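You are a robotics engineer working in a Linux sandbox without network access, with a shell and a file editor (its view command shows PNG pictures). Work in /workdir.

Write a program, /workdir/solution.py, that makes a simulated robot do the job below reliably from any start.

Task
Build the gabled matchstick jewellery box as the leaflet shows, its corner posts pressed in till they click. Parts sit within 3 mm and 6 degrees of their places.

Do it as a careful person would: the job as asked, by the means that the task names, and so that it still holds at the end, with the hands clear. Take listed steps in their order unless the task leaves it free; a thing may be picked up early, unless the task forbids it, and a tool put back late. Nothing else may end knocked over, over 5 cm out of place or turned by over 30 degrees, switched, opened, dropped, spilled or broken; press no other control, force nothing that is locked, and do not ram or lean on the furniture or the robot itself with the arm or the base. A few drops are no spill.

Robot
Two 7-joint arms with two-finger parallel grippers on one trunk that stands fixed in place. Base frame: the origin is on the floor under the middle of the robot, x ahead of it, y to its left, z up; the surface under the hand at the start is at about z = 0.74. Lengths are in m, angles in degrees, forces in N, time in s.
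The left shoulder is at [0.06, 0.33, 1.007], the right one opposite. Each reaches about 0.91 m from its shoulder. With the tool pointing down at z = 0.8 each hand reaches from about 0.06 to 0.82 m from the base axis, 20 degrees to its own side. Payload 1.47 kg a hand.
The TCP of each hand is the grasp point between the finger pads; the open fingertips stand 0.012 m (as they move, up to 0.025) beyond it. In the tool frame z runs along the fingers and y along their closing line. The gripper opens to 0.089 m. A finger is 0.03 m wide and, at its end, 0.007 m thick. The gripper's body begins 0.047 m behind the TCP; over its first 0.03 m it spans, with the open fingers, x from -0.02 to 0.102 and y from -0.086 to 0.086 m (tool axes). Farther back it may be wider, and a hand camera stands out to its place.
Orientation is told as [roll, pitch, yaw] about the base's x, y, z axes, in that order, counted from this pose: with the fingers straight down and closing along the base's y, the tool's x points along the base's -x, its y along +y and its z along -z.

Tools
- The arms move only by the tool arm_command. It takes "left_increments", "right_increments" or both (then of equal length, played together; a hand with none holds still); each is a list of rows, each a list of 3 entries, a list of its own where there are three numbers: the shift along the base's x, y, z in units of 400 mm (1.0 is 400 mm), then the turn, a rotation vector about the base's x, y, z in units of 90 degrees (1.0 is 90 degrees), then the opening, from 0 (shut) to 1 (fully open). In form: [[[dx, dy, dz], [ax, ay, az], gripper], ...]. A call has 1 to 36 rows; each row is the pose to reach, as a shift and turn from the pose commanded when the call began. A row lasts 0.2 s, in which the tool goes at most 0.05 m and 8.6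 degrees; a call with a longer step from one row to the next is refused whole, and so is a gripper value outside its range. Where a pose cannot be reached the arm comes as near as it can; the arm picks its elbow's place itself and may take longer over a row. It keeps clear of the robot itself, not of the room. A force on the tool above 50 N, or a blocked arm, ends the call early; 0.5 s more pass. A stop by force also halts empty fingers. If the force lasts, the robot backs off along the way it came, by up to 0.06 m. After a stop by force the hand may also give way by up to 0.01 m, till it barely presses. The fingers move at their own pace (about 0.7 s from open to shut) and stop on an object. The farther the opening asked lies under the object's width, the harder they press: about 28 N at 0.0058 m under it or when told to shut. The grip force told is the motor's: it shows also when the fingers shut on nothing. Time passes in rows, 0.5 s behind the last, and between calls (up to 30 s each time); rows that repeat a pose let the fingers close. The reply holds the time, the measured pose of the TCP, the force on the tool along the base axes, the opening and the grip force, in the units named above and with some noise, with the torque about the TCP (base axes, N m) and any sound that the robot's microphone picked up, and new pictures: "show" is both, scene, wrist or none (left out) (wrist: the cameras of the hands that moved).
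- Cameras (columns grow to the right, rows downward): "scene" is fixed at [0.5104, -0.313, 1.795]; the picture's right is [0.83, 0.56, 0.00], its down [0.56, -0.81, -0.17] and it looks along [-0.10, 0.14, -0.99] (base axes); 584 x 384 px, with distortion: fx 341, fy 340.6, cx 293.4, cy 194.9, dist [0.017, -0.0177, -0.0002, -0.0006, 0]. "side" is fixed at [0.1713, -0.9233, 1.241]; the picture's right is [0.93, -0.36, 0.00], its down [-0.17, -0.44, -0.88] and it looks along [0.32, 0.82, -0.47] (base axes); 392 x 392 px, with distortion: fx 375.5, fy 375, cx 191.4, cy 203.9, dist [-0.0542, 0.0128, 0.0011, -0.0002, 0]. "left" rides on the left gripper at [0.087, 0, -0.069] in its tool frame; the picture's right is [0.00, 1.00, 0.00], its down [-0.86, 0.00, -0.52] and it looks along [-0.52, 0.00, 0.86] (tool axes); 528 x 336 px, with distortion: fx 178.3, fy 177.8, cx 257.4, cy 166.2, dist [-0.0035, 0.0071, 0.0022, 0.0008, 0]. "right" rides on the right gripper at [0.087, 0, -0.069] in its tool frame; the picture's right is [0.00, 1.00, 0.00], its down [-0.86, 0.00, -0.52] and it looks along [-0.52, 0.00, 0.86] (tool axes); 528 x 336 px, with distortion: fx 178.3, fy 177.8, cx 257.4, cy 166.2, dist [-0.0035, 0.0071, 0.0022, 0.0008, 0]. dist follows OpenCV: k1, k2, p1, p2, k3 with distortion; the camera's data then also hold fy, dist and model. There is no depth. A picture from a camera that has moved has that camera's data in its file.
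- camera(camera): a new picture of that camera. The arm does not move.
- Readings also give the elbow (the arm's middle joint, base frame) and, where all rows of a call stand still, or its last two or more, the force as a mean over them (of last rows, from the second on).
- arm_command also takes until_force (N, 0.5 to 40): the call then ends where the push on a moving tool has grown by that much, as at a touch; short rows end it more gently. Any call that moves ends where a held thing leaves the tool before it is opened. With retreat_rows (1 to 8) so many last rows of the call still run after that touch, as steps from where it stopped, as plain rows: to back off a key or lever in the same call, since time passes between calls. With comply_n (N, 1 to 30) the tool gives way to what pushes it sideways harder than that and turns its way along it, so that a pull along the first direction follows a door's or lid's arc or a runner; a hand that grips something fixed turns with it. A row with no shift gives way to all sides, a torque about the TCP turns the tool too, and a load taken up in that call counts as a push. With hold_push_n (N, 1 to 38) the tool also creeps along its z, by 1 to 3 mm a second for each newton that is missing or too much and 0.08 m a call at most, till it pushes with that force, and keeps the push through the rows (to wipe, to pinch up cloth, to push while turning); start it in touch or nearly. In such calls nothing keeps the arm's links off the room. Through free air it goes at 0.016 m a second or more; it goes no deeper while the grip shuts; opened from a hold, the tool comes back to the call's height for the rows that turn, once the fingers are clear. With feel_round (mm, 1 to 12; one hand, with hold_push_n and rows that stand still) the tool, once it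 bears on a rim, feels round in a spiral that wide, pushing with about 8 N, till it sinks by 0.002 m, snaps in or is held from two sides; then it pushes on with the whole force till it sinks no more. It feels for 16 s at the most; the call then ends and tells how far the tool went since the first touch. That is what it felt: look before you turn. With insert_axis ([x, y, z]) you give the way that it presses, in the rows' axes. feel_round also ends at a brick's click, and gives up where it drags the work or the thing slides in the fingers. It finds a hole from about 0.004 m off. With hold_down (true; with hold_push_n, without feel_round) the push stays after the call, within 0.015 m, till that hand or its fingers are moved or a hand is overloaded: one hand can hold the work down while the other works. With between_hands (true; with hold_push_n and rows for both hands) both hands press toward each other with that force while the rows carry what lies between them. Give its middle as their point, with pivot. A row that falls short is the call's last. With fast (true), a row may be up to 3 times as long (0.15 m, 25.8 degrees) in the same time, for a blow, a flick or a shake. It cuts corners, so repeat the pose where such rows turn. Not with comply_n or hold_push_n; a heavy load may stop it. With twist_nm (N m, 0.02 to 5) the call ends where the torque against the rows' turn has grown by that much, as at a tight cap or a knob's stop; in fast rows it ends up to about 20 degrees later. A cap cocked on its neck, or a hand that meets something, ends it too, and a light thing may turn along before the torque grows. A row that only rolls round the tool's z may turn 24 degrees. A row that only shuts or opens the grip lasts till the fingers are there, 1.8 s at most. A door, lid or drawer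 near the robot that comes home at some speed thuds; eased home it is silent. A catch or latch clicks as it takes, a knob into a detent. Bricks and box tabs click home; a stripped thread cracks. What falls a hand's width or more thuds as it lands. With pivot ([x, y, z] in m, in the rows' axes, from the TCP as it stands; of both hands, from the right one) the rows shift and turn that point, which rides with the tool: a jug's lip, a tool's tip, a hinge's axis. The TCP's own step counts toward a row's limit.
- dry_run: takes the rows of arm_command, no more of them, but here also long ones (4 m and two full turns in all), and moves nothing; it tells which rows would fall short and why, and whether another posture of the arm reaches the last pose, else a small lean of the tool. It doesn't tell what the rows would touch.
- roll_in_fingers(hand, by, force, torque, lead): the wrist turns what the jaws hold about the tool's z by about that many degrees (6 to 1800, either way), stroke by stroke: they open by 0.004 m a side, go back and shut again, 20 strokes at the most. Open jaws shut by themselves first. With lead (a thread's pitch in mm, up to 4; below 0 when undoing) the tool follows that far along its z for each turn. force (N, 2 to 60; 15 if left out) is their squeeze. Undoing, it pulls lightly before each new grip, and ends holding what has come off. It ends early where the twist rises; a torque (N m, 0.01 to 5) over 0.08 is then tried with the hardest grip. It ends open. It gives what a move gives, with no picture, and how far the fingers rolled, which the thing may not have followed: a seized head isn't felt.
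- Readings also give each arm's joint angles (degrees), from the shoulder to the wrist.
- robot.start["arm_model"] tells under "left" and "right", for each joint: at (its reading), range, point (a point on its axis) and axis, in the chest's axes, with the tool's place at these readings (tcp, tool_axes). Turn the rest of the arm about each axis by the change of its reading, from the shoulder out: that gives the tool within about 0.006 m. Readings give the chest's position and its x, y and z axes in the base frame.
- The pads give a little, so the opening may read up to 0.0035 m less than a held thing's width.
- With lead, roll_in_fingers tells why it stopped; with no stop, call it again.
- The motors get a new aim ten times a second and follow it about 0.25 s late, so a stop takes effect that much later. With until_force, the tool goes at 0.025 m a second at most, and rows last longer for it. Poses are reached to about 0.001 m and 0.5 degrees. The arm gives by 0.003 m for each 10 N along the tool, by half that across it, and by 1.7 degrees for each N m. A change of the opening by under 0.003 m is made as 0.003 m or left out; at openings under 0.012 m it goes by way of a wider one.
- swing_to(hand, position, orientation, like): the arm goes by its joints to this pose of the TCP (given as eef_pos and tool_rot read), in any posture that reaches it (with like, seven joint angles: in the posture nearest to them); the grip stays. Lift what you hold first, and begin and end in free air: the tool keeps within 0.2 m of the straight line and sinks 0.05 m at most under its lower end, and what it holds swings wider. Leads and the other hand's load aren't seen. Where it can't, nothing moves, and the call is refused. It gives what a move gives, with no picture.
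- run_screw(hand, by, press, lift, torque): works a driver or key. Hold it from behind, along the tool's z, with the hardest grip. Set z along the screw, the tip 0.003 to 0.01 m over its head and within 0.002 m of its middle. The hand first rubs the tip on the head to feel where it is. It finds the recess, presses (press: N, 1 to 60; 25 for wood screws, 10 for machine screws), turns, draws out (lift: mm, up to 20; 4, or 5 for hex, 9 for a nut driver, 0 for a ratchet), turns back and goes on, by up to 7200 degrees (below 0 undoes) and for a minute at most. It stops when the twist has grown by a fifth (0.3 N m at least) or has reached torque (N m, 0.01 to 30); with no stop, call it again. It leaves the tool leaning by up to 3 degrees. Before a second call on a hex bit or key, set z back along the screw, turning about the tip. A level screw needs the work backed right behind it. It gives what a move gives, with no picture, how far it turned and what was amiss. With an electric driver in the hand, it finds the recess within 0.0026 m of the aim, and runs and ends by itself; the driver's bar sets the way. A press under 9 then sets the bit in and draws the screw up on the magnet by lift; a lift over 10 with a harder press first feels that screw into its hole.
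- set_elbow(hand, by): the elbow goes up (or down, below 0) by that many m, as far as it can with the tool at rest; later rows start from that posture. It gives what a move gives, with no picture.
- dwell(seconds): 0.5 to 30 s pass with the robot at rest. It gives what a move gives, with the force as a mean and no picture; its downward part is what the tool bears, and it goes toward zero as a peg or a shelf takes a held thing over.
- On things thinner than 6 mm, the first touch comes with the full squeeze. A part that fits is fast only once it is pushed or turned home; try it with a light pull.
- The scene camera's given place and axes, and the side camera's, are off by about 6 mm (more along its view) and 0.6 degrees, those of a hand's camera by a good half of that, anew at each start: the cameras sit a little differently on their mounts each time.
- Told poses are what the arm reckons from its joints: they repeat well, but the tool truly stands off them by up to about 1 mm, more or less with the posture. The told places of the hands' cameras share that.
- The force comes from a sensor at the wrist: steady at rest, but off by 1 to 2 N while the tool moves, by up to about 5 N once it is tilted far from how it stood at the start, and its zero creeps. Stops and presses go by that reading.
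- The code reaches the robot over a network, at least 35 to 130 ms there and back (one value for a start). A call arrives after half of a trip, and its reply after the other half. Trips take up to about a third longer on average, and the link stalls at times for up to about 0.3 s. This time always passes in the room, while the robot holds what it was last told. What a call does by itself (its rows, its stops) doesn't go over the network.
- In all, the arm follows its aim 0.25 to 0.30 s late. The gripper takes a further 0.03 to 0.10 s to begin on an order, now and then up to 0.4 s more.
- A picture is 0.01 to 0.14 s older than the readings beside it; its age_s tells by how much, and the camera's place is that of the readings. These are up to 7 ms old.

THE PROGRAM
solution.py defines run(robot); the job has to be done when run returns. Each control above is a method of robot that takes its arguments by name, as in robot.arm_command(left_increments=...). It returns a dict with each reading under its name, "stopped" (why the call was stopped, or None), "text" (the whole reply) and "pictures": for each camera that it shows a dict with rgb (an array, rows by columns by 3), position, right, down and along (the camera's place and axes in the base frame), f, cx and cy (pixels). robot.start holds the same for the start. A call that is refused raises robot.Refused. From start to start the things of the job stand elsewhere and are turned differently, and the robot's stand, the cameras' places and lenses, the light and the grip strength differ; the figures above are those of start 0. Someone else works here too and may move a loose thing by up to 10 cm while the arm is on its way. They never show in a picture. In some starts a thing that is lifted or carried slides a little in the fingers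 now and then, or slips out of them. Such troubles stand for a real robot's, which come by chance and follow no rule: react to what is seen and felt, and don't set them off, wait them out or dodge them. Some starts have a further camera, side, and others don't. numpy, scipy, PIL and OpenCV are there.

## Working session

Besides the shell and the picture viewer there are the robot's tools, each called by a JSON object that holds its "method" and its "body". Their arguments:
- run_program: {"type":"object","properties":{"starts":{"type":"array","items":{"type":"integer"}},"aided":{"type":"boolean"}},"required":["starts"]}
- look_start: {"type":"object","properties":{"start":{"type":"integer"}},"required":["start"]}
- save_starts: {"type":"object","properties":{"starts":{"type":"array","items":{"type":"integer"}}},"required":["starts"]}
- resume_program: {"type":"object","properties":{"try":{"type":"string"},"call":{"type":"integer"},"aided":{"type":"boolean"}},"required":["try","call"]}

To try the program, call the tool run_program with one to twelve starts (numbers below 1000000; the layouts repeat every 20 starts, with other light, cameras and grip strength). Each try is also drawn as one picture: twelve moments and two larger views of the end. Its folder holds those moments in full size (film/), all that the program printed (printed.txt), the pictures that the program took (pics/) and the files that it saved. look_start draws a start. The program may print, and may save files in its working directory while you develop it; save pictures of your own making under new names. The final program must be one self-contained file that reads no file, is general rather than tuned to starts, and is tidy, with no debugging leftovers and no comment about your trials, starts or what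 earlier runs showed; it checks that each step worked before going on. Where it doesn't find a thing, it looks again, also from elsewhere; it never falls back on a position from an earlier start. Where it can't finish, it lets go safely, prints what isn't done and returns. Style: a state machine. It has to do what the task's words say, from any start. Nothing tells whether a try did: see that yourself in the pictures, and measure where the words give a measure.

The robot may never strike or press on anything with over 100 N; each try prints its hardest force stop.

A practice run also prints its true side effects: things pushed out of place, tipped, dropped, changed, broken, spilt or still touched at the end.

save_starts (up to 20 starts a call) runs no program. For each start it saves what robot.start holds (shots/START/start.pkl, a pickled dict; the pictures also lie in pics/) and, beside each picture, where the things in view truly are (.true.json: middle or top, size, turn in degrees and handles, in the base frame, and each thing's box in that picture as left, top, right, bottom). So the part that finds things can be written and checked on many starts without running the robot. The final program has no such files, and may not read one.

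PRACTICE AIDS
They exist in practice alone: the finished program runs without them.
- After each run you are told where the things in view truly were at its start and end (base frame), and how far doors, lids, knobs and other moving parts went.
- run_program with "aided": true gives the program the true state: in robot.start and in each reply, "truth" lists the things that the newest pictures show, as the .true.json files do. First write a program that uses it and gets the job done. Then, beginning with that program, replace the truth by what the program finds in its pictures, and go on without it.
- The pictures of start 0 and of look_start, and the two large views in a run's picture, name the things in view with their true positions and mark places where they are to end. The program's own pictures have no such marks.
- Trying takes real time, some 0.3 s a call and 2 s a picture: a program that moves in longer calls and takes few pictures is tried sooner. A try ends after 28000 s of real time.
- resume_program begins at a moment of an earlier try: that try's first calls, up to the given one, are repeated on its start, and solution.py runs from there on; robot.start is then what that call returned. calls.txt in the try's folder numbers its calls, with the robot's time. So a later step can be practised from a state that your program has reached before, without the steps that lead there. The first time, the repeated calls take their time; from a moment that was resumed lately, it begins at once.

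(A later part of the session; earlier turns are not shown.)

```bash
cd /workdir && cat dev/trace.py dev/drops.py dev/flatdrops.py dev/notrace.py build.sh rs.sh; cat dev/replay.py
```

```text
# ---- development only ----
import time, pickle, os, sys
np.set_printoptions(precision=2, suppress=True, linewidth=200)
_T0 = time.time(); _N = [0]; _LOG = open('log.txt', 'w', buffering=1); _CALLS = [0]
def LOG(*a): print(*a, file=_LOG)
def _extra(text):
    return [l for l in text.split('\n') if not any(k in l for k in ('_eef_pos', '_tool_rot', '_contact_force', '_moment', '_width', '_grasp_force', '_joint angles', '_elbow', 'chest ', 'clock:', 'joints allow', 'mean force'))]
def _overlay(view, matches, part, scale=3):
    im = cv2.resize(view.rgb.astype(np.uint8)[:, :, ::-1], None, fx=scale, fy=scale, interpolation=cv2.INTER_CUBIC)
    for m in matches:
        if m['view'] is not view: continue
        r, _, P = misfit(m); pl = view.project(P)[0]
        a = (view.pixels(pl) + 0.5) * scale - 0.5
        for p, w, rr in zip(a, m['weight'], r):
            col = (255, 0, 255) if w < 0.3 else ((255, 255, 0) if m['body'] is not part else (0, 255, 0)) if abs(rr) < 0.9 else (0, 255, 255)
            cv2.circle(im, tuple(np.round(p * 16).astype(int)), 16, col, -1, cv2.LINE_AA, 4)
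    c = view.pixels(view.project(part.middle)[0]) * scale
    x0 = int(np.clip(c[0] - 300, 0, im.shape[1] - 600)); y0 = int(np.clip(c[1] - 250, 0, im.shape[0] - 500))
    return im[y0:y0 + 500, x0:x0 + 600]
def _save(tag, views, matches, part):
    _N[0] += 1
    name = '%03d_%s.jpg' % (_N[0], tag); cv2.imwrite(name, np.hstack([_overlay(v, matches, part) for v in views])); return name
_TRUTH = {}
_NAMES = {'cushion': 'ring cushion', 'dish': 'earring dish', 'lid': 'lid board', 'gable': 'gable end', 'post': 'corner post'}
def _true(part):
    ts = [t for t in _TRUTH.get('last', []) if t['name'] == _NAMES.get(part.kind.name, part.kind.name)]
    if not ts: return ''
    t = min(ts, key=lambda t: np.linalg.norm(np.array(t['centre']) * 1000 - part.middle))
    if np.linalg.norm(np.array(t['centre']) * 1000 - part.middle) > 40: return ''
    return 'true-seen %s tilt %s' % ((np.array(t['centre']) * 1000 - part.middle).round(1), t['tilt'])
def TRACE(tag, *a):
    B = _TRUTH['builder']
    if isinstance(tag, Kind):
        if a[1] > 0.4 and 'VERBOSE' in globals(): LOG('      find', tag.name, 'merit %.2f share %.2f gain %.2f' % a[:3], a[3].middle.round(1), 'up', a[3].pose[2, :3])
    elif tag in ('pick', 'verify'):
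        views, part, share, ref, col = a
        ms = [m for m in (match_edges(v, part, B.world.scene + v.hands, 2, 3) for v in views) if m]
        LOG('   ', tag, part.kind.name, 'share %.2f col %.2f' % (share, col), 'off', part.middle - carry(ref, part.kind.middle), turn_of(part.pose[:3, :3] @ ref[:3, :3].T), 'shift', B.job.hand.seen[:3, 3] - B.job.hand.tool[:3, 3], _true(part), _save(tag, views, ms, part))
    elif tag == 'measure':
        views, part, ms, slide = a; job = B.job
        LOG('    measure', 'share %.2f n %d' % support(ms, part), 'slide', slide.step.round(1), 'off', part.middle - carry(job.goal, part.kind.middle), turn_of(part.pose[:3, :3] @ job.goal[:3, :3].T), _true(part), _save(tag, views, ms, part))
    elif tag == 'insert':
        h = a[0]
        LOG('    insert h %.2f' % a[1], 'F', h.force, 'M', (h.wrench - h.zero)[3:], 'lat', ((h.seen @ h.in_hand)[:3, 3] - B.job.goal[:3, 3])[:2])
    elif tag == 'closed':
        LOG('    closed w %.1f' % a[0].width, 'F', a[0].force, 'before', step_of(a[1]), 'after', step_of(a[2]))
    else:
        LOG('   ', tag, *a)
class _Spy:
    def __init__(self, robot): self._r = robot; self.start = robot.start; self.Refused = robot.Refused
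    def __getattr__(self, name):
        f = getattr(self._r, name)
        def call(**k):
            try: r = f(**k)
            except self._r.Refused as e:
                LOG('      REFUSED', name, str(e)[:200]); raise
            _CALLS[0] += 1
            if name == 'swing_to' and np.abs(np.array(r[k['hand'] + '_joint angles']) - k['like']).max() > 15: LOG('      #%d SWINGDEV' % _CALLS[0], k['hand'], np.round(k['like']), np.round(r[k['hand'] + '_joint angles']))
            if r.get('truth'): _TRUTH['last'] = r['truth']
            ex = _extra(r['text']) if name != 'camera' else ''
            if ex or r['stopped']: LOG('      #%d' % _CALLS[0], name, (r['stopped'] or '')[:70], str([e for e in ex if e != r['stopped']])[:200])
            return r
        return call
def _shared():
    d = {k: v for k, v in globals().items() if isinstance(v, Shape)}
    d.update({'rack_' + k: v.rack for k, v in list(d.items()) if isinstance(v, Kind) and v.rack})
    d.update({'seat%d_%d' % (i, j): s for i, st in enumerate(LEAFLET) for j, s in enumerate(st)})
    d.update({'class_' + k: v for k, v in globals().items() if isinstance(v, type) and v.__module__ == Builder.__module__})
    d['robot'] = _TRUTH['robot']
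    return d
def _dump(b, name):
    ids = {id(v): k for k, v in _shared().items()}
    class P(pickle.Pickler):
        def persistent_id(self, o): return ids.get(id(o))
    for h in b.world.hands: h.reply = {k: h.reply[k] for k in ('text', 'stopped')}
    os.makedirs('st', exist_ok=True)
    with open('st/%d_%s.pkl' % (_CALLS[0], name), 'wb') as f: P(f).dump(b)
def _load(path):
    d = _shared()
    class U(pickle.Unpickler):
        def persistent_load(self, k): return d[k]
    return U(open(path, 'rb')).load()
def _wrap(name):
    f = getattr(Builder, name)
    def g(self):
        j = self.job
        info = ''
        if name == 'approach':
            ln = lambda t: np.degrees(np.arccos(np.clip(-t[2, 2], -1, 1)))
            info = '%s %s cost %.1f lean %.0f/%.0f w %.0f open %.0f/%.0f at %s to %s' % (j.part.kind.name, j.hand.name, j.plan.cost, ln(j.plan.pick @ j.plan.grip), ln(j.plan.put @ j.plan.grip), j.plan.width, j.plan.pick_opening, j.plan.put_opening, j.part.middle.round(0), j.goal[:3, 3].round(0))
        if name == 'align': info = 'watchers %d' % len(j.watchers)
        if name == 'approach' and len(j.plans) > 1: info += ' RELAY'
        if name == 'approach' and j.seat is None: info += ' STOP'
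        LOG('#%d %.0fs' % (_CALLS[0], time.time() - _T0), name, info)
        _dump(self, name)
        try: return f(self)
        except Hitch as e:
            LOG('    HITCH', e); raise
    g.__name__ = name
    setattr(Builder, name, g)
for _n in 'survey drag shove check inspect choose approach grasp hand_over abandon carry align enter insert press release verify finish recover give_up'.split():
    if hasattr(Builder, _n): _wrap(_n)
def run(robot):
    _TRUTH['robot'] = _Spy(robot)
    if 'RESUME' in globals():
        b = _load(RESUME); exec(open('/workdir/dev/upgrade.py').read(), globals(), dict(b=b)); n, state = os.path.basename(RESUME)[:-4].split('_', 1)
        _CALLS[0] = int(n); real = getattr(b, state)
        def first():
            del b.survey
            return real
        b.survey = first
    else:
        b = Builder(_TRUTH['robot'])
    _TRUTH['builder'] = b
    if 'SETUP' in globals(): SETUP(b)
    b.run()
    LOG('END #%d %.0fs' % (_CALLS[0], time.time() - _T0), 'left', [s.kind.name for st in b.steps for s in st])
    print('END #%d %.0fs' % (_CALLS[0], time.time() - _T0), 'hitches', b.hitches, 'left', len([s for st in b.steps for s in st]))
# dev only: lets parts fall early in the carry, to exercise the recovery
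import zlib, resource
DROP_RATE = {POST: 0.06, DISH: 0.1, CUSHION: 0.2, LONG_WALL: 0.45, END_WALL: 0.4, LID: 0.3, GABLE: 0.45, ROOF: 0.3, RIDGE: 0.7, FINIAL: 0.35}
MOST_HITCHES, MOST_SURVEYS = 60, 14
_RNG = np.random.default_rng(zlib.crc32(os.getcwd().encode()))
_ARM = {}
_carry0, _glide0, _swing0 = Builder.carry, Hand.glide, Hand.swing
def _let_fall(hand, toward):
    _ARM.clear()
    step = toward[:3, 3] - hand.aim[:3, 3]
    step = step * min(1, 25 / max(np.linalg.norm(step), 1))
    LOG('    INJECT drop of', hand.load.kind.name, 'at', carry(hand.seen @ hand.in_hand, hand.load.kind.middle).round(0), 'moving', step.round(0))
    load, hand.load = hand.load, None
    _glide0(hand, pose(step) @ hand.aim, opening=min(hand.load_width + 14, 89), stride=13, rest=1)
    _glide0(hand, opening=0, rest=1)
    hand.load = load
    hand.check_load()
    LOG('    (still held)')
def _glide(self, *goals, **k):
    if _ARM.get('hand') is self and self.load and goals:
        far = gap(self.aim, goals[-1])[0]
        if far > _ARM['left']:
            _glide0(self, pose((goals[-1][:3, 3] - self.aim[:3, 3]) * _ARM['left'] / far) @ self.aim)
            _let_fall(self, goals[-1])
        elif _ARM: _ARM['left'] -= far
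    return _glide0(self, *goals, **k)
def _swing(self, goal, joints):
    if _ARM.get('hand') is self and self.load:
        far = gap(self.aim, goal)[0]
        if far > _ARM['left']:
            q = self.joints + (joints - self.joints) * _ARM['left'] / far
            nxt = self.chain.forward(q + (joints - self.joints) * 0.1)[0][0]
            _swing0(self, self.chain.forward(q)[0][0], q)
            _let_fall(self, nxt)
        elif _ARM: _ARM['left'] -= far
    return _swing0(self, goal, joints)
def _carry(self):
    j = self.job
    if not hasattr(j, 'diced'):
        j.diced = True
        n = _TRUTH.setdefault('drops', {}).get(j.part.kind, 0)
        if _RNG.random() < DROP_RATE[j.part.kind] / (1 + 2 * n):
            _TRUTH['drops'][j.part.kind] = n + 1
            _ARM.update(hand=j.hand, left=_RNG.exponential(90) + 10)
    try: return _carry0(self)
    finally:
        _ARM.clear(); LOG('      rss', resource.getrusage(resource.RUSAGE_SELF).ru_maxrss // 1024) if j.part.kind in (LID, FINIAL) else None
_carry.__name__ = 'carry'
Builder.carry, Hand.glide, Hand.swing = _carry, _glide, _swing
# dev only: skips the small parts, drops most of the flat ones, and goes on after giving one up
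DROP_RATE.update({POST: 0, LONG_WALL: 0.95, END_WALL: 0.9, LID: 0.3, GABLE: 0.8, ROOF: 0.8, RIDGE: 0.7, FINIAL: 0})
MOST_HITCHES, MOST_SURVEYS, MOST_LOOKS = 90, 9, 14
def SETUP(b):
    b.steps[1].clear(); b.steps[-1].clear()
_give0 = Builder.give_up
def _give(self):
    global KIT
    _TRUTH['gave'] = _TRUTH.get('gave', 0) + 1
    seats = self.next_seats()
    LOG('#%d GIVEUP' % _CALLS[0], [s.kind.name for s in seats], 'missing', [(k.name, c) for k, c in self.world.missing()])
    print('GIVEUP #%d' % _CALLS[0], [s.kind.name for s in seats])
    if _TRUTH['gave'] > 2 or self.hitches >= MOST_HITCHES or not seats or seats[0].kind in (LID, GABLE, ROOF, RIDGE) or self.job and self.job.hand.holding: return _give0(self)
    gone = dict(self.world.missing())
    KIT = tuple((k, c - gone.get(k, 0)) for k, c in KIT)
    seats.pop(); self.looks = 0; self.surveys = 3; self.job = None
    return self.choose
_give.__name__ = 'give_up'
Builder.give_up = _give
_carry1 = Builder.carry
def _carry2(self):
    j = self.job
    n = _TRUTH.setdefault('drops', {}).get(j.part.kind, 0)
    if not hasattr(j, 'diced'):
        j.diced = True
        if self.looks == 0 or self.world.rack_of(j.part) or j.part.flat and self.looks < 2:
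            if n < 3 and _RNG.random() < DROP_RATE[j.part.kind]:
                _TRUTH['drops'][j.part.kind] = n + 1
                _ARM.update(hand=j.hand, left=_RNG.exponential(90) + 25)
    return _carry1(self)
_carry2.__name__ = 'carry'
Builder.carry = _carry2
def TRACE(*a): pass
#!/bin/bash
# usage: build.sh [extra dev files]
cd /workdir; cat src/*.py "$@" > solution.py; python -m py_compile solution.py && wc -l solution.py
#!/bin/bash
# usage: rs.sh RUN CALL_state [extra dev files]   builds a dev solution that resumes from a saved state
cd /workdir; echo "RESUME='/workdir/runs/$1/st/$2.pkl'" > dev/_resume.py; ls runs/$1/st/$2.pkl; shift 2; ./build.sh dev/trace.py dev/_resume.py "$@"
# offline access to the states and pictures of a dev run
exec(open('/workdir/dev/core.py').read())
import os
class FakeRobot:
    class Refused(Exception): pass
def _shared():
    d = {k: v for k, v in globals().items() if isinstance(v, Shape)}
    d.update({'rack_' + k: v.rack for k, v in list(d.items()) if isinstance(v, Kind) and v.rack})
    d.update({'seat%d_%d' % (i, j): s for i, st in enumerate(LEAFLET) for j, s in enumerate(st)})
    d.update({'class_' + k: v for k, v in globals().items() if isinstance(v, type)})
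    d['robot'] = FakeRobot()
    return d
def states(run): return sorted((int(f.split('_')[0]), f[:-4].split('_',1)[1]) for f in os.listdir(f'/workdir/runs/{run}/st'))
def state(run, n, name):
    d = _shared()
    class U(pickle.Unpickler):
        def persistent_load(self, k): return d[k]
    b = U(open(f'/workdir/runs/{run}/st/{n}_{name}.pkl', 'rb')).load()
    exec(open('/workdir/dev/upgrade.py').read(), globals(), dict(b=b))
    return b
def shots(run):
    fs=[f for f in sorted(glob.glob(f'/workdir/runs/{run}/pics/*.png'),key=lambda f:int(os.path.basename(f).split('_')[0])) if '/000_' not in f]
    cam=[int(l.split()[0]) for l in open(f'/workdir/runs/{run}/calls.txt') if l.split()[-1]=='camera']
    return dict(zip(cam[-len(fs):],fs))
def views_at(b, files):
    w=b.world; vs=[]
    for f in files:
        h=[h for h in w.hands if h.name in f][0]
        v=View(loadpic(f),h.mount); h.tool=v.told@inverse(h.camera); vs.append((h,v))
    for h,v in vs:
        v.hands=[Body(gripper(g.width).from_camera if g is h else gripper(g.width),g.tool) for g in w.hands]
    return [h for h,v in vs],[v for h,v in vs]
```

```bash
cd /workdir && sed -n '/INJECT drop of end/,$p' runs/027_start44/log.txt | grep -v "choose\|measure\|insert\|carrier\|inspect\|grasp\|release\|recover\| width\|align\|verify" | cut -c1-190 | head -120
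```

```text
    INJECT drop of end wall at [554. 363. 890.] moving [ 10. -23.   4.]
      #480 arm_command  ['heard: thud']
    HITCH the end wall has left the fingers
#497 1295s approach end wall left cost 0.1 lean 1/0 w 5 open 21/21 at [555. 361. 788.] to [569.  -4. 767.]
    pick end wall share 0.82 col 0.81 off [ 0.48 -0.02  0.  ] [0.   0.01 0.44] shift [ 0.71  1.04 -0.06] true-seen [-0.3  0.6  0.1] tilt 0 028_pick.jpg
#504 1316s carry 
    INJECT drop of end wall at [583.  38. 905.] moving [ -7. -24.   0.]
    HITCH the end wall has left the fingers
#526 1358s approach end wall left cost 0.2 lean 0/0 w 5 open 21/21 at [533. 290. 788.] to [569.  -4. 767.]
    pick end wall share 0.78 col 0.88 off [0.28 0.21 0.  ] [ 0.   -0.    0.21] shift [ 0.24  1.02 -0.13] true-seen [-0.1 -0.7 -0.3] tilt 0 029_pick.jpg
#534 1381s carry 
    INJECT drop of end wall at [566. 213. 888.] moving [  4. -14.   5.]
      #537 arm_command  ['heard: thud']
    HITCH the end wall has left the fingers
#554 1425s approach end wall left cost 7.7 lean 8/45 w 74 open 90/92 at [557. 276. 766.] to [569.  -4. 767.] RELAY
    pick end wall share 0.57 col 0.86 off [-0.4  -0.22 -0.02] [ 3.15 -1.35  0.23] shift [ 0.68  1.18 -0.58] true-seen [11.9 -3.9  0.3] tilt 90 030_pick.jpg
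    HITCH the fingers did not close on the end wall
#581 1511s approach end wall left cost 7.3 lean 8/52 w 74 open 90/92 at [595. 255. 763.] to [569.  -4. 767.] RELAY
    pick end wall share 0.99 col 0.93 off [-0.31 -0.79  0.16] [-0.35  1.   -0.27] shift [ 0.6   1.02 -0.34] true-seen [0.2 1.  0.2] tilt 79 031_pick.jpg
#589 1545s hand_over 
#601 1573s carry 
    slid [-0.97  0.8   1.95 -0.04  0.14  0.05] 0.552 False (np.float64(37.650000000000006), np.float64(0.4163265306122449)) 75.60000000000001
#636 1692s approach end wall left cost 0.5 lean 10/10 w 5 open 21/21 at [703.  25. 793.] to [569. 156. 767.]
    pick end wall share 0.13 col -0.17 off [ 0.1  -1.84  0.  ] [-0.    0.   -0.88] shift [ 0.59  1.13 -0.41]  035_pick.jpg
#661 1758s approach end wall left cost 6.8 lean 2/0 w 5 open 16/21 at [593.  30. 809.] to [569. 156. 767.]
    pick end wall share 0.59 col 0.75 off [ 0.29  0.21 -0.  ] [ 0.    0.   -0.34] shift [ 0.72  0.31 -0.48]  036_pick.jpg
      #666 arm_command stopped in row 9 (left hand): the force on the tool changed by as much []
    HITCH the fingers met something beside the end wall
#685 1812s approach end wall left cost 0.6 lean 12/10 w 5 open 21/21 at [702.  25. 793.] to [569. 156. 767.]
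    pick end wall share 0.05 col -0.16 off [-0.19 -1.87  0.  ] [-0.    0.   -0.23] shift [ 0.38  0.64 -0.07]  037_pick.jpg
#705 1871s survey 
#756 1988s survey 
#822 2189s survey 
#873 2327s survey 
#921 2457s survey 
#987 2617s survey 
#1038 2737s survey 
#1087 2874s survey 
#1153 3035s survey 
#1153 GIVEUP ['end wall'] missing [('end wall', 1)]
#1153 3036s approach lid right cost 0.2 lean 0/0 w 14 open 30/30 at [384.  99. 769.] to [569.  76. 842.]
    pick lid share 0.82 col 0.92 off [ 0.41 -0.36 -0.02] [-0.01  0.   -0.05] shift [-0.2   0.34 -0.32] true-seen [-0.1  0.1 -0.4] tilt 0 038_pick.jpg
#1163 3075s carry 
      rss 643
#1196 3151s approach gable left cost 0.3 lean 0/0 w 9 open 25/25 at [484. 350. 777.] to [569.   2. 847.]
    pick gable share 0.72 col 0.89 off [0.11 0.06 0.  ] [-0.   -0.   -0.06] shift [ 0.62  0.65 -0.34] true-seen [ 0.1 -0.5  0.5] tilt 0 042_pick.jpg
#1210 3184s carry 
#1248 3267s approach gable left cost 0.4 lean 0/0 w 9 open 25/25 at [432. 351. 778.] to [569. 149. 847.]
    pick gable share 0.77 col 0.86 off [ 0.15 -0.18  0.  ] [-0.    0.   -0.07] shift [ 0.37  0.47 -0.28] true-seen [-0.2 -0.5  0.4] tilt 0 046_pick.jpg
#1258 3290s carry 
    INJECT drop of gable at [437. 348. 824.] moving [ 18. -14.  10.]
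    HITCH the gable has left the fingers
#1279 3342s approach gable left cost 4.5 lean 0/61 w 53 open 69/71 at [464. 345. 765.] to [569. 149. 847.] RELAY
    pick gable share 0.84 col 0.89 off [ 0.56  1.33 -0.1 ] [ 0.87 -0.6   0.21] shift [ 0.55  0.74 -0.24] true-seen [ 0.1 -1.6 -0.4] tilt 90 047_pick.jpg
#1287 3374s hand_over 
#1309 3424s carry 
      REFUSED swing_to it found no way there; nothing moved
    HITCH there is no way over for the gable
#1314 3435s carry 
      REFUSED swing_to it found no way there; nothing moved
    HITCH there is no way over for the gable
#1317 3440s carry 
      REFUSED swing_to it found no way there; nothing moved
    HITCH there is no way over for the gable
#1320 3446s carry 
      #1349 arm_command  ['heard: thud']
#1366 3546s approach gable left cost 0.6 lean 0/0 w 9 open 25/25 at [413.  20. 778.] to [568. 150. 847.]
    pick gable share 0.68 col 0.41 off [0.34 0.11 0.  ] [ 0.   0.  -0.2] shift [-0.09 -0.08 -0.19] true-seen [ 1.6 -5.8  0.4] tilt 0 050_pick.jpg
#1376 3580s carry 
    INJECT drop of gable at [413.  20. 824.] moving [ 0. -0. 25.]
    HITCH the gable has left the fingers
#1394 3615s approach gable left cost 0.6 lean 0/0 w 9 open 25/25 at [411.  26. 778.] to [568. 150. 847.]
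    pick gable share 0.64 col 0.71 off [ 3.5   0.59 -0.  ] [ 0.    0.   -0.02] shift [-0.14  0.09  0.03] true-seen [-1.8 -5.9  0.5] tilt 0 051_pick.jpg
#1402 3644s carry 
#1475 3894s carry 
#1505 4005s approach roof panel left cost 5.5 lean 20/15 w 24 open 40/40 at [ 599. -150.  762.] to [599.  76. 869.]
    pick roof panel share 0.96 col 0.92 off [-0.02  0.06 -0.  ] [ 0.   -0.01  0.  ] shift [ 0.73 -0.6  -0.37] true-seen [-0.2  0.3 -0.4] tilt 0 062_pick.jpg
#1521 4034s carry 
    INJECT drop of roof panel at [617. -83. 930.] moving [ 2. 12.  1.]
    HITCH the roof panel has left the fingers
#1541 4099s approach roof panel right cost 7.6 lean 5/73 w 72 open 88/90 at [623. -69. 799.] to [599.  76. 869.] RELAY
    pick roof panel share 0.96 col 0.88 off [-0.08  0.49 -0.03] [-0.31 -0.13 -0.23] shift [ 1.53 -0.56 -0.51] true-seen [  0.1 -12.   11.9] tilt 45 063_pick.jpg
#1549 4141s hand_over 
    HITCH the fingers did not close on the roof panel
#1571 4187s carry 
      #1586 SWINGDEV left [  32.    2.    0.  137. -111.   55.  126.] [  16.    2.   17.  137. -111.   56.  126.]
    slid [ 3.9   1.07  5.93 -0.33  1.17 -0.14] 0.6294326241134752 False (0, 0) 248.95000000000005
#1626 4350s approach roof panel right cost 7.7 lean 15/78 w 72 open 88/90 at [623. -69. 799.] to [599.  76. 869.] RELAY
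    pick roof panel share 0.95 col 0.85 off [0.05 0.34 0.11] [ 0.26 -0.01 -0.21] shift [ 1.52 -0.42 -0.51] true-seen [  0.1 -12.   12. ] tilt 45 066_pick.jpg
#1634 4400s hand_over 
    HITCH the fingers did not close on the roof panel
#1654 4447s carry 
#1699 4589s approach roof panel right cost 8.1 lean 15/78 w 72 open 88/90 at [623. -69. 799.] to [599.  76. 869.] RELAY
    pick roof panel share 0.99 col 0.92 off [-0.16 -0.01  0.11] [-0.08 -0.29 -0.48] shift [-0.22 -0.07 -0.22] true-seen [  0.  -11.9  11.9] tilt 45 069_pick.jpg
#1706 4637s hand_over 
    HITCH the fingers did not close on the roof panel
#1726 4688s carry 
#1781 4863s approach roof panel right cost 8.0 lean 5/69 w 72 open 88/90 at [623. -70. 799.] to [599.  76. 869.] RELAY
    pick roof panel share 0.91 col 0.89 off [-0.13  0.15  0.1 ] [-0.46 -0.4  -0.37] shift [ 1.46 -0.67  0.12] true-seen [  0.2 -12.5  12.3] tilt 45 072_pick.jpg
#1790 4915s hand_over 
    HITCH the fingers did not close on the roof panel
#1813 4968s carry 
#1869 5163s approach roof panel right cost 8.2 lean 5/73 w 72 open 88/90 at [623. -70. 799.] to [599.  76. 869.] RELAY
    pick roof panel share 0.96 col 0.90 off [-0.19 -0.32 -0.12] [-0.04 -0.15 -0.35] shift [-0.52 -0.45 -0.7 ] true-seen [  0.3 -10.7  12.3] tilt 45 075_pick.jpg
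#1876 5214s hand_over 
    HITCH the fingers did not close on the roof panel
#1897 5270s carry 
    slid [ 0.13 -0.14  2.17 -0.19 -0.44  0.31] 0.6981566820276498 False (np.float64(-7.299999999999997), np.float64(0.29518072289156627)) 232.05
#1953 5446s approach roof panel right cost 8.3 lean 24/77 w 72 open 88/90 at [624. -71. 798.] to [600.  76. 869.] RELAY
    pick roof panel share 0.92 col 0.85 off [-0.44  0.51 -0.06] [ 0.35 -0.16 -0.24] shift [ 2.13 -0.75 -0.5 ] true-seen [ -0.1 -11.7  12.7] tilt 44 078_pick.jpg
#1961 5494s hand_over 
    HITCH the fingers did not close on the roof panel
#1982 5545s carry 
    slid [2.36 1.3  2.02 0.16 1.19 0.26] 0.4945652173913043 False (np.float64(-18.649999999999977), np.float64(0.2859848484848485)) 135.45
#2032 5700s approach roof panel right cost 8.7 lean 24/77 w 72 open 88/90 at [624. -71. 798.] to [599.  76. 869.] RELAY
    pick roof panel share 0.93 col 0.89 off [-0.18  0.12 -0.09] [-0.16 -0.14 -0.19] shift [-0.08 -0.05 -0.36] true-seen [  0.1 -11.3  12.6] tilt 44 081_pick.jpg
#2040 5755s hand_over 
    HITCH the fingers did not close on the roof panel
#2061 5809s carry 
      REFUSED swing_to it found no way there; nothing moved
```

```bash
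cd /workdir && sed -n '/^#1541/,$p' runs/027_start44/log.txt | grep -v "choose\|insert\|carrier\|inspect\|grasp\|release\|recover\|align\|verify\|measure\|carry" | cut -c1-170 | awk 'NR<8 || NR>45' | head -90; cat src/20_parts.py
```

```text
#1541 4099s approach roof panel right cost 7.6 lean 5/73 w 72 open 88/90 at [623. -69. 799.] to [599.  76. 869.] RELAY
    pick roof panel share 0.96 col 0.88 off [-0.08  0.49 -0.03] [-0.31 -0.13 -0.23] shift [ 1.53 -0.56 -0.51] true-seen [  0.1 -12.   11.9] tilt 45 063_pick.jpg
    width 73.3 72.0
#1549 4141s hand_over 
    width 0.0 23.8
    HITCH the fingers did not close on the roof panel
      #1586 SWINGDEV left [  32.    2.    0.  137. -111.   55.  126.] [  16.    2.   17.  137. -111.   56.  126.]
    HITCH the fingers did not close on the roof panel
      REFUSED swing_to it found no way there; nothing moved
    HITCH there is no way over for the roof panel
#2111 5969s approach roof panel right cost 8.9 lean 34/82 w 72 open 88/90 at [624. -71. 798.] to [599.  77. 869.] RELAY
    pick roof panel share 0.90 col 0.85 off [-0.21  0.28 -0.12] [ 0.39  0.05 -0.18] shift [ 1.57 -0.61 -0.74] true-seen [  0.4 -12.4  12.9] tilt 44 084_pick.jpg
    width 73.3 72.0
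#2119 6021s hand_over 
    width 0.0 23.8
    HITCH the fingers did not close on the roof panel
    slid [ 0.14  0.76 -1.01 -1.05  0.34 -0.38] 0.711738484398217 False (np.float64(316.2), np.float64(0.6358208955223881)) 379.70000000000005
#2196 6235s approach roof panel right cost 9.4 lean 34/82 w 72 open 88/90 at [624. -71. 798.] to [599.  76. 868.] RELAY
    pick roof panel share 0.91 col 0.87 off [-0.17  0.3  -0.17] [-0.22 -0.4  -0.43] shift [-0.2  -0.36 -0.56] true-seen [  1.  -11.2  12.7] tilt 44 087_pick.jpg
    width 73.3 72.0
#2204 6285s hand_over 
    width 0.0 23.8
    HITCH the fingers did not close on the roof panel
#2279 6490s approach roof panel right cost 7.4 lean 4/65 w 72 open 88/90 at [624. -71. 798.] to [599.  76. 868.] RELAY
    pick roof panel share 0.97 col 0.87 off [-0.21  0.51  0.15] [-0.41  0.14  0.13] shift [ 1.58 -0.79 -0.57] true-seen [  0.  -11.6  12.7] tilt 44 090_pick.jpg
    width 72.8 72.0
#2287 6528s hand_over 
    width 0.0 23.8
    HITCH the fingers did not close on the roof panel
    slid [1.16 1.45 3.27 0.21 1.08 0.07] 0.5375854214123007 False (0, 0) 132.65
#2350 6671s approach roof panel right cost 7.6 lean 14/74 w 72 open 88/90 at [625. -71. 798.] to [599.  76. 868.] RELAY
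    pick roof panel share 0.92 col 0.89 off [-0.21  0.18 -0.19] [-0.05 -0.06 -0.19] shift [-0.39  0.34 -0.45] true-seen [  0.4 -11.4  12.7] tilt 44 093_pick.jpg
    width 72.8 72.0
#2357 6703s hand_over 
    width 0.0 23.8
    HITCH the fingers did not close on the roof panel
    slid [-2.23  1.21  1.49  0.23 -0.49 -0.07] 0.8298611111111112 False (0, 0) 421.9
#2431 6869s approach roof panel right cost 7.5 lean 4/72 w 72 open 88/90 at [625. -71. 799.] to [599.  76. 868.] RELAY
    pick roof panel share 0.94 col 0.91 off [-0.29 -0.04 -0.23] [-0.08 -0.15 -0.21] shift [-0.54 -0.33 -0.62] true-seen [  0.6 -11.   12.7] tilt 44 096_pick.jpg
    width 73.3 72.0
#2438 6903s hand_over 
      #2453 arm_command stopped in row 11 (left hand): the force on the tool changed by as muc []
    HITCH the other hand met the roof panel
    slid [ 0.51  1.05 12.35 -1.25 -4.02  0.87] 0.6781609195402298 False (np.float64(-166.85000000000002), np.float64(0.04398148148148148)) 266.4
#2507 7075s approach roof panel right cost 7.5 lean 14/71 w 72 open 88/90 at [624. -71. 798.] to [600.  76. 868.] RELAY
    pick roof panel share 0.94 col 0.83 off [-0.24  0.15  0.04] [0.22 0.31 0.26] shift [ 2.17 -0.76 -0.68] true-seen [ -0.2 -11.7  13. ] tilt 44 099_pick.jpg
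    width 72.8 72.0
#2515 7118s hand_over 
    width 0.0 23.8
    HITCH the fingers did not close on the roof panel
#2579 7306s approach roof panel right cost 8.4 lean 6/89 w 72 open 88/90 at [625. -92. 753.] to [599.  76. 868.] RELAY
    pick roof panel share 0.95 col 0.89 off [ 0.14 -0.37  0.05] [ 0.92 -0.28  0.06] shift [ 1.62 -0.8  -0.16] true-seen [-0.3 -1.4 17.1] tilt 6 102_pick.jpg
    width 72.8 72.0
#2587 7354s hand_over 
    width 0.0 23.8
    HITCH the fingers did not close on the roof panel
    slid [  3.26   0.75  -0.62   0.02 -13.66  -0.19] 0.6436285097192225 True (0, 0) 211.75
    slid [-0.01  0.56 -0.95 -0.03  0.95  0.32] 0.7068965517241379 False (np.float64(229.9), np.float64(0.6557734204793029)) 254.79999999999995
#2634 GIVEUP ['roof panel', 'roof panel'] missing [('roof panel', 1)]
#2634 7514s give_up 
#2634 7514s finish 
END #2637 7519s left ['roof panel', 'roof panel', 'ridge']


# --------------------------------------------------------------------------
# The kit. Each part is drawn as it sits in the box, with y along the box.
# --------------------------------------------------------------------------

class Kind(Shape):
    """A sort of part.

    likes:   rotation vectors that, about its middle, leave it the same
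    rests:   rotation vectors that lay it as it can lie, the usual way first
    pinches: where the fingers can take it: closing axis, the solid they press on, a point to aim at,
             and the frame of these if it is not the part's own
    stroke:  how far it goes straight down into its seat
    """

    def __init__(self, name, solids, likes=(), rests=(), pinches=(), stroke=0.0, rack=None):
        super().__init__(solids, spacing=3.0)
        self.name, self.stroke, self.rack = name, stroke, rack
        self.pinches = [(*pinch, np.eye(4))[:4] for pinch in pinches]
        self.likes = np.array([pose(self.middle - turn(v) @ self.middle, turn(v)) for v in [(0, 0, 0), *likes]])
        self.rests = [turn(v) for v in [(0, 0, 0), *rests]]


class Part(Body):
    def __init__(self, kind, frame):
        super().__init__(kind, frame)
        self.kind = kind
        self.vague = False
        self.seat = None

    @property
    def flat(self):
        """Whether it lies level, the usual way up."""
        return (self.pose @ self.kind.likes)[:, 2, 2].max() > 0.998

    @property
    def level(self):
        """Whether it lies level on any of its sides."""
        return max((self.pose @ self.kind.likes)[:, 2, :3].dot(rest[2]).max() for rest in self.kind.rests) > 0.998


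def rack(length, slot, width, height):
    return Shape(repeated([box(length + 5, (slot, width), (0, height), BEECH),
                           box((length + 0.7, length + 5), slot, (0, height), BEECH)], 180))


def base_kind():
    body = (-16, 0)
    ends = [box(58.7, (85.2, 96.1), body, WOOD), box(37.3, (74.8, 85.2), body, WOOD),
            box(25.5, (64.6, 74.8), body, WOOD), box(25.5, (22.4, 29.3), body, WOOD),
            box(60.3, (96.1, 97.7), (-3.5, -0.4), RED), box(60.3, (96.1, 97.7), (-16, -3.5), WOOD),
            box(58.7, (74.8, 85.2), (-16, -9.5), DARK), box(36.4, (98.3, 110.3), (-16, -7), BEECH)]
    sides = [box((25.5, 58.7), 74.8, body, WOOD), *mirrored([box((47.7, 58.7), (74.8, 85.2), body, WOOD)], 1),
             box((58.7, 60.3), 96.1, (-3.5, -0.4), RED), box((58.7, 60.3), 96.1, (-16, -3.5), WOOD),
             box((60.7, 72.6), 58.8, (-16, -7), BEECH)]
    return Kind("base", repeated(ends + sides, 180) + [box(25.5, 64.6, (-16, -10), WOOD)], likes=[EZ * 180])


def post_kind():
    corner = (3.25, 8.9)
    solids = repeated([box(corner, corner, (0, 71.3), WOOD), box(corner, corner, (71.3, 74.2), RED)], 90, 180, 270)
    solids += [box(5, 5, (0, 73.4), WALNUT), box(5, 5, (73.4, 74.4), BEECH), box(4.85, 4.85, (-7.8, 0), WALNUT),
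               Solid(*[[(s, s, z), (-s, s, z), (-s, -s, z), (s, -s, z)] for s, z in ((4.85, -7.8), (3.7, -9))], WALNUT)]
    return Kind("post", solids, likes=[EZ * 90, EZ * 180, EZ * 270], rests=[EX * 90],
                pinches=[(0, box(9, 9, (0, 72), WOOD), (0, 0, 52))], stroke=9,
                rack=Shape([box(14.3, 26, (-10, 0), BEECH)]))


def wall_kind(name, length):
    solids = [box(length, 2.5, zs, paint) for zs, paint in (((0, 3), RED), ((3, 71.6), WOOD), ((71.6, 74.6), RED))]
    face, whole = box(length, 2.5, (3, 72), WOOD), box(length, 2.5, (0, 74.6), WOOD)
    pinches = [(1, face, (x * length, 0, 58)) for x in (0, 0.3, 0.6)] + [(1, face, (length - 8, 0, z)) for z in (37, 60)]
    pinches += [(2, whole, (0, 0, 37))]
    pinches += [(2, whole, (35, 0, 37))] if length > 40 else [(0, whole, (0, 0, z)) for z in (37, 54)]
    return Kind(name, solids, likes=[EX * 180, EY * 180, EZ * 180], rests=[EX * 90], pinches=pinches, stroke=75,
                rack=rack(length, 3.2, 9.3, 11.7))


def dish_kind():
    solids = [box(22.7, 14.7, (0, 1), WOOD), box(22.7, 14.7, (1, 8.2), BLUE)]
    for zs, paint in (((0, 20.6), WOOD), ((20.6, 23.5), BLUE)):
        solids += repeated([box((22.7, 24.9), 16.9, zs, paint), box(22.7, (14.7, 16.9), zs, paint)], 180)
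    body = box(25, 17, (0, 23), WOOD)
    return Kind("dish", solids, likes=[EZ * 180], rests=[EX * 90, EY * 90, EX * 180],
                pinches=[(0, body, (0, 0, 16)), (1, body, (0, 0, 16))], stroke=10)


def cushion_kind():
    body = box(25, 22, (0, 19.8), WALNUT)
    return Kind("cushion", [body, box(22.5, 19.5, (19.8, 22.4), VELVET)], likes=[EZ * 180],
                rests=[EX * 90, EY * 90, EX * 180], pinches=[(0, body, (0, 0, 16)), (1, body, (0, 0, 16))], stroke=10)


def lid_kind():
    handle = box(7, 27.5, (5, 32.7), BEECH)
    halves = [box((64, 65.7), 98.3, (0, 10), WOOD), box((65.7, 67.9), 98.3, (0, 8), WOOD),
              box((65.7, 67.9), 98.3, (8, 10.9), RED),
              box(30, (64.8, 68.7), (5, 12.5), BEECH), box(30, (79.1, 83), (5, 12.5), BEECH)]
    return Kind("lid", [box(64, 98.3, (0, 5), WOOD), box(39.2, 70.2, (-4, 0), WOOD), handle] + repeated(halves, 180),
                likes=[EZ * 180], rests=[EY * 155], stroke=4,
                pinches=[(0, handle, (0, 0, 20)), (2, box((62, 68), 60, (0, 10.5), WOOD), (64, 0, 5.2))])


def gable_kind():
    fan = (1.9, 4.6)
    backing = [(-56.2, 0), (56.2, 0), (56.2, 2.8), (0, 42.3), (-56.2, 2.8)]
    solids = [prism([(-63.4, 0), (63.4, 0), (63.4, 6.5), (0, 50.8), (-63.4, 6.5)], 1, fan, WOOD),
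              prism(backing, 1, (-4.6, 1.9), WOOD),
              *mirrored([prism([(63.4, 6.5), (63.4, 9), (0, 53.3), (0, 50.8)], 1, fan, RED)], 0)]
    pinches = [(1, prism(backing, 1, (-4.7, 4.7), WOOD), (x, 0, 28 - abs(x) / 3)) for x in (0, 30, -30)]
    return Kind("gable", solids, rests=[EX * 90, EX * -90], stroke=7.5, rack=rack(63.4, 5.2, 11.3, 8.9),
                pinches=pinches + [(2, box(8, 4.7, (0, 53), WOOD), (0, 0, 26.5))])


def roof_kind():
    dormer = prism([(18.6, 4.9), (6.7, 21.5), (-19.5, 4.9)], 1, (-11.9, 11.9), WOOD)
    solids = [box(32.8, 74.3, (0, 4.9), WOOD), dormer, box((4.2, 7.7), 11.9, (20, 22.2), RED),
              *mirrored([box((32.8, 36.1), 74.3, (0, 4.9), RED)], 0)]
    pinches = [(1, dormer, (3, 0, 12))] + [(0, box(36, 74, (0, 4.9), WOOD), (0, y, 2.5)) for y in (0, 45, -45)]
    return Kind("roof panel", solids, rests=[EX * 166, EX * -166], pinches=pinches, stroke=9)


def ridge_kind():
    fin, blade = box(3.5, 73.6, (8.8, 24.7), WOOD), box((-7, 2.3), 73, 1.7, WOOD)
    halves = [prism([(1.5, 8.5), (9.8, 2.7), (9.8, 6.1), (1.5, 11.9)], 1, (-73.6, 73.6), WOOD),
              prism([(9.8, 2.7), (11.8, 1.8), (11.8, 4.7), (9.8, 6.1)], 1, (-73.6, 73.6), RED),
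              box((9.5, 9.8), 0.15, (0.3, 0.6), WOOD), cone((2.5, 2.5), (24.7, 34.7), BEECH, (0, 58))]
    pinches = [(0, fin, (0, y, 19)) for y in (0, 30)]
    pinches += [(2, blade, (-3, y, 0), pose((9.8, 0, 4), turn(EY * 35))) for y in (30, -30)]
    return Kind("ridge", [fin] + repeated(halves, 180), likes=[EZ * 180], rests=[EY * 107], pinches=pinches, stroke=6)


def finial_kind():
    outline = [(7.9, 0), (7.9, 10.6), (5.7, 14.3), (6.1, 16.9), (1, 23)]
    solids = [cone(*zip(*pair), RED) for pair in zip(outline, outline[1:])]
    return Kind("finial", solids, likes=[EZ * yaw for yaw in range(15, 360, 15)], rests=[EX * 90],
                pinches=[(1, box(2, 7.8, (1, 10.6), RED), (0, 0, 7)), (2, box(2, 2, (0, 23), RED), (0, 0, 11.5))],
                stroke=10)


BASE, POST, DISH, CUSHION, LID = base_kind(), post_kind(), dish_kind(), cushion_kind(), lid_kind()
LONG_WALL, END_WALL = wall_kind("long wall", 74.4), wall_kind("end wall", 36.9)
GABLE, ROOF, RIDGE, FINIAL = gable_kind(), roof_kind(), ridge_kind(), finial_kind()


class Seat:
    """The place of a part on the part that carries it."""

    def __init__(self, kind, carrier, place):
        self.kind, self.carrier, self.place = kind, carrier, place

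    @property
    def step(self):
        return next(number for number, seats in enumerate(LEAFLET) if self in seats)


def pair(kind, carrier, place):
    return [Seat(kind, carrier, placed(yaw=yaw) @ place) for yaw in (0, 180)]


LEAFLET = (pair(POST, BASE, placed(42.5, 80)) + pair(POST, BASE, placed(42.5, -80)),
           pair(DISH, BASE, placed(0, 47, -10)) + [Seat(CUSHION, BASE, placed(0, 0, -10))],
           pair(LONG_WALL, BASE, placed(42.5, 0, 0, 90)),
           pair(END_WALL, BASE, placed(0, 80)),
           [Seat(LID, BASE, placed(z=75))],
           pair(GABLE, LID, placed(0, 73.9, 5)),
           pair(ROOF, LID, pose((30.5, 0, 26.3), turn(EY * 35))),
           [Seat(RIDGE, LID, placed(z=44.9))],
           pair(FINIAL, RIDGE, placed(0, 58, 24.7)))

TABLE_HEIGHT, BOARD_HEIGHT = 740.0, 751.0
PLAIN_BOARD = Shape([box(160, 410, (-1, 0), GREEN), box(160, 410, (-11, -1), WOOD)], spacing=8.0)
BOARD = Shape(PLAIN_BOARD.solids, [[(x, -400, 0), (x, 400, 0)] for x in range(-150, 151, 20)]
              + [[(-150, y, 0), (150, y, 0)] for y in range(-400, 401, 20)], spacing=8.0)
TABLE_TOP = Shape([box((-200, 600), 620, (-40, -11), TABLE)])
LEAFLET_SPACE = Shape([prism([(190, 0), (190, 20), (330, 260), (480, 260), (480, 0)], 1, (-400, 400), NOTHING)])
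OFF_TABLE = Shape([box((-700, -195), 1000, (-11, 20), NOTHING),
                   *mirrored([box(700, (590, 1000), (-11, 20), NOTHING)], 1)])
UNSEEN_SPACE = Shape([box(220, 480, (0, 100), NOTHING)])
```

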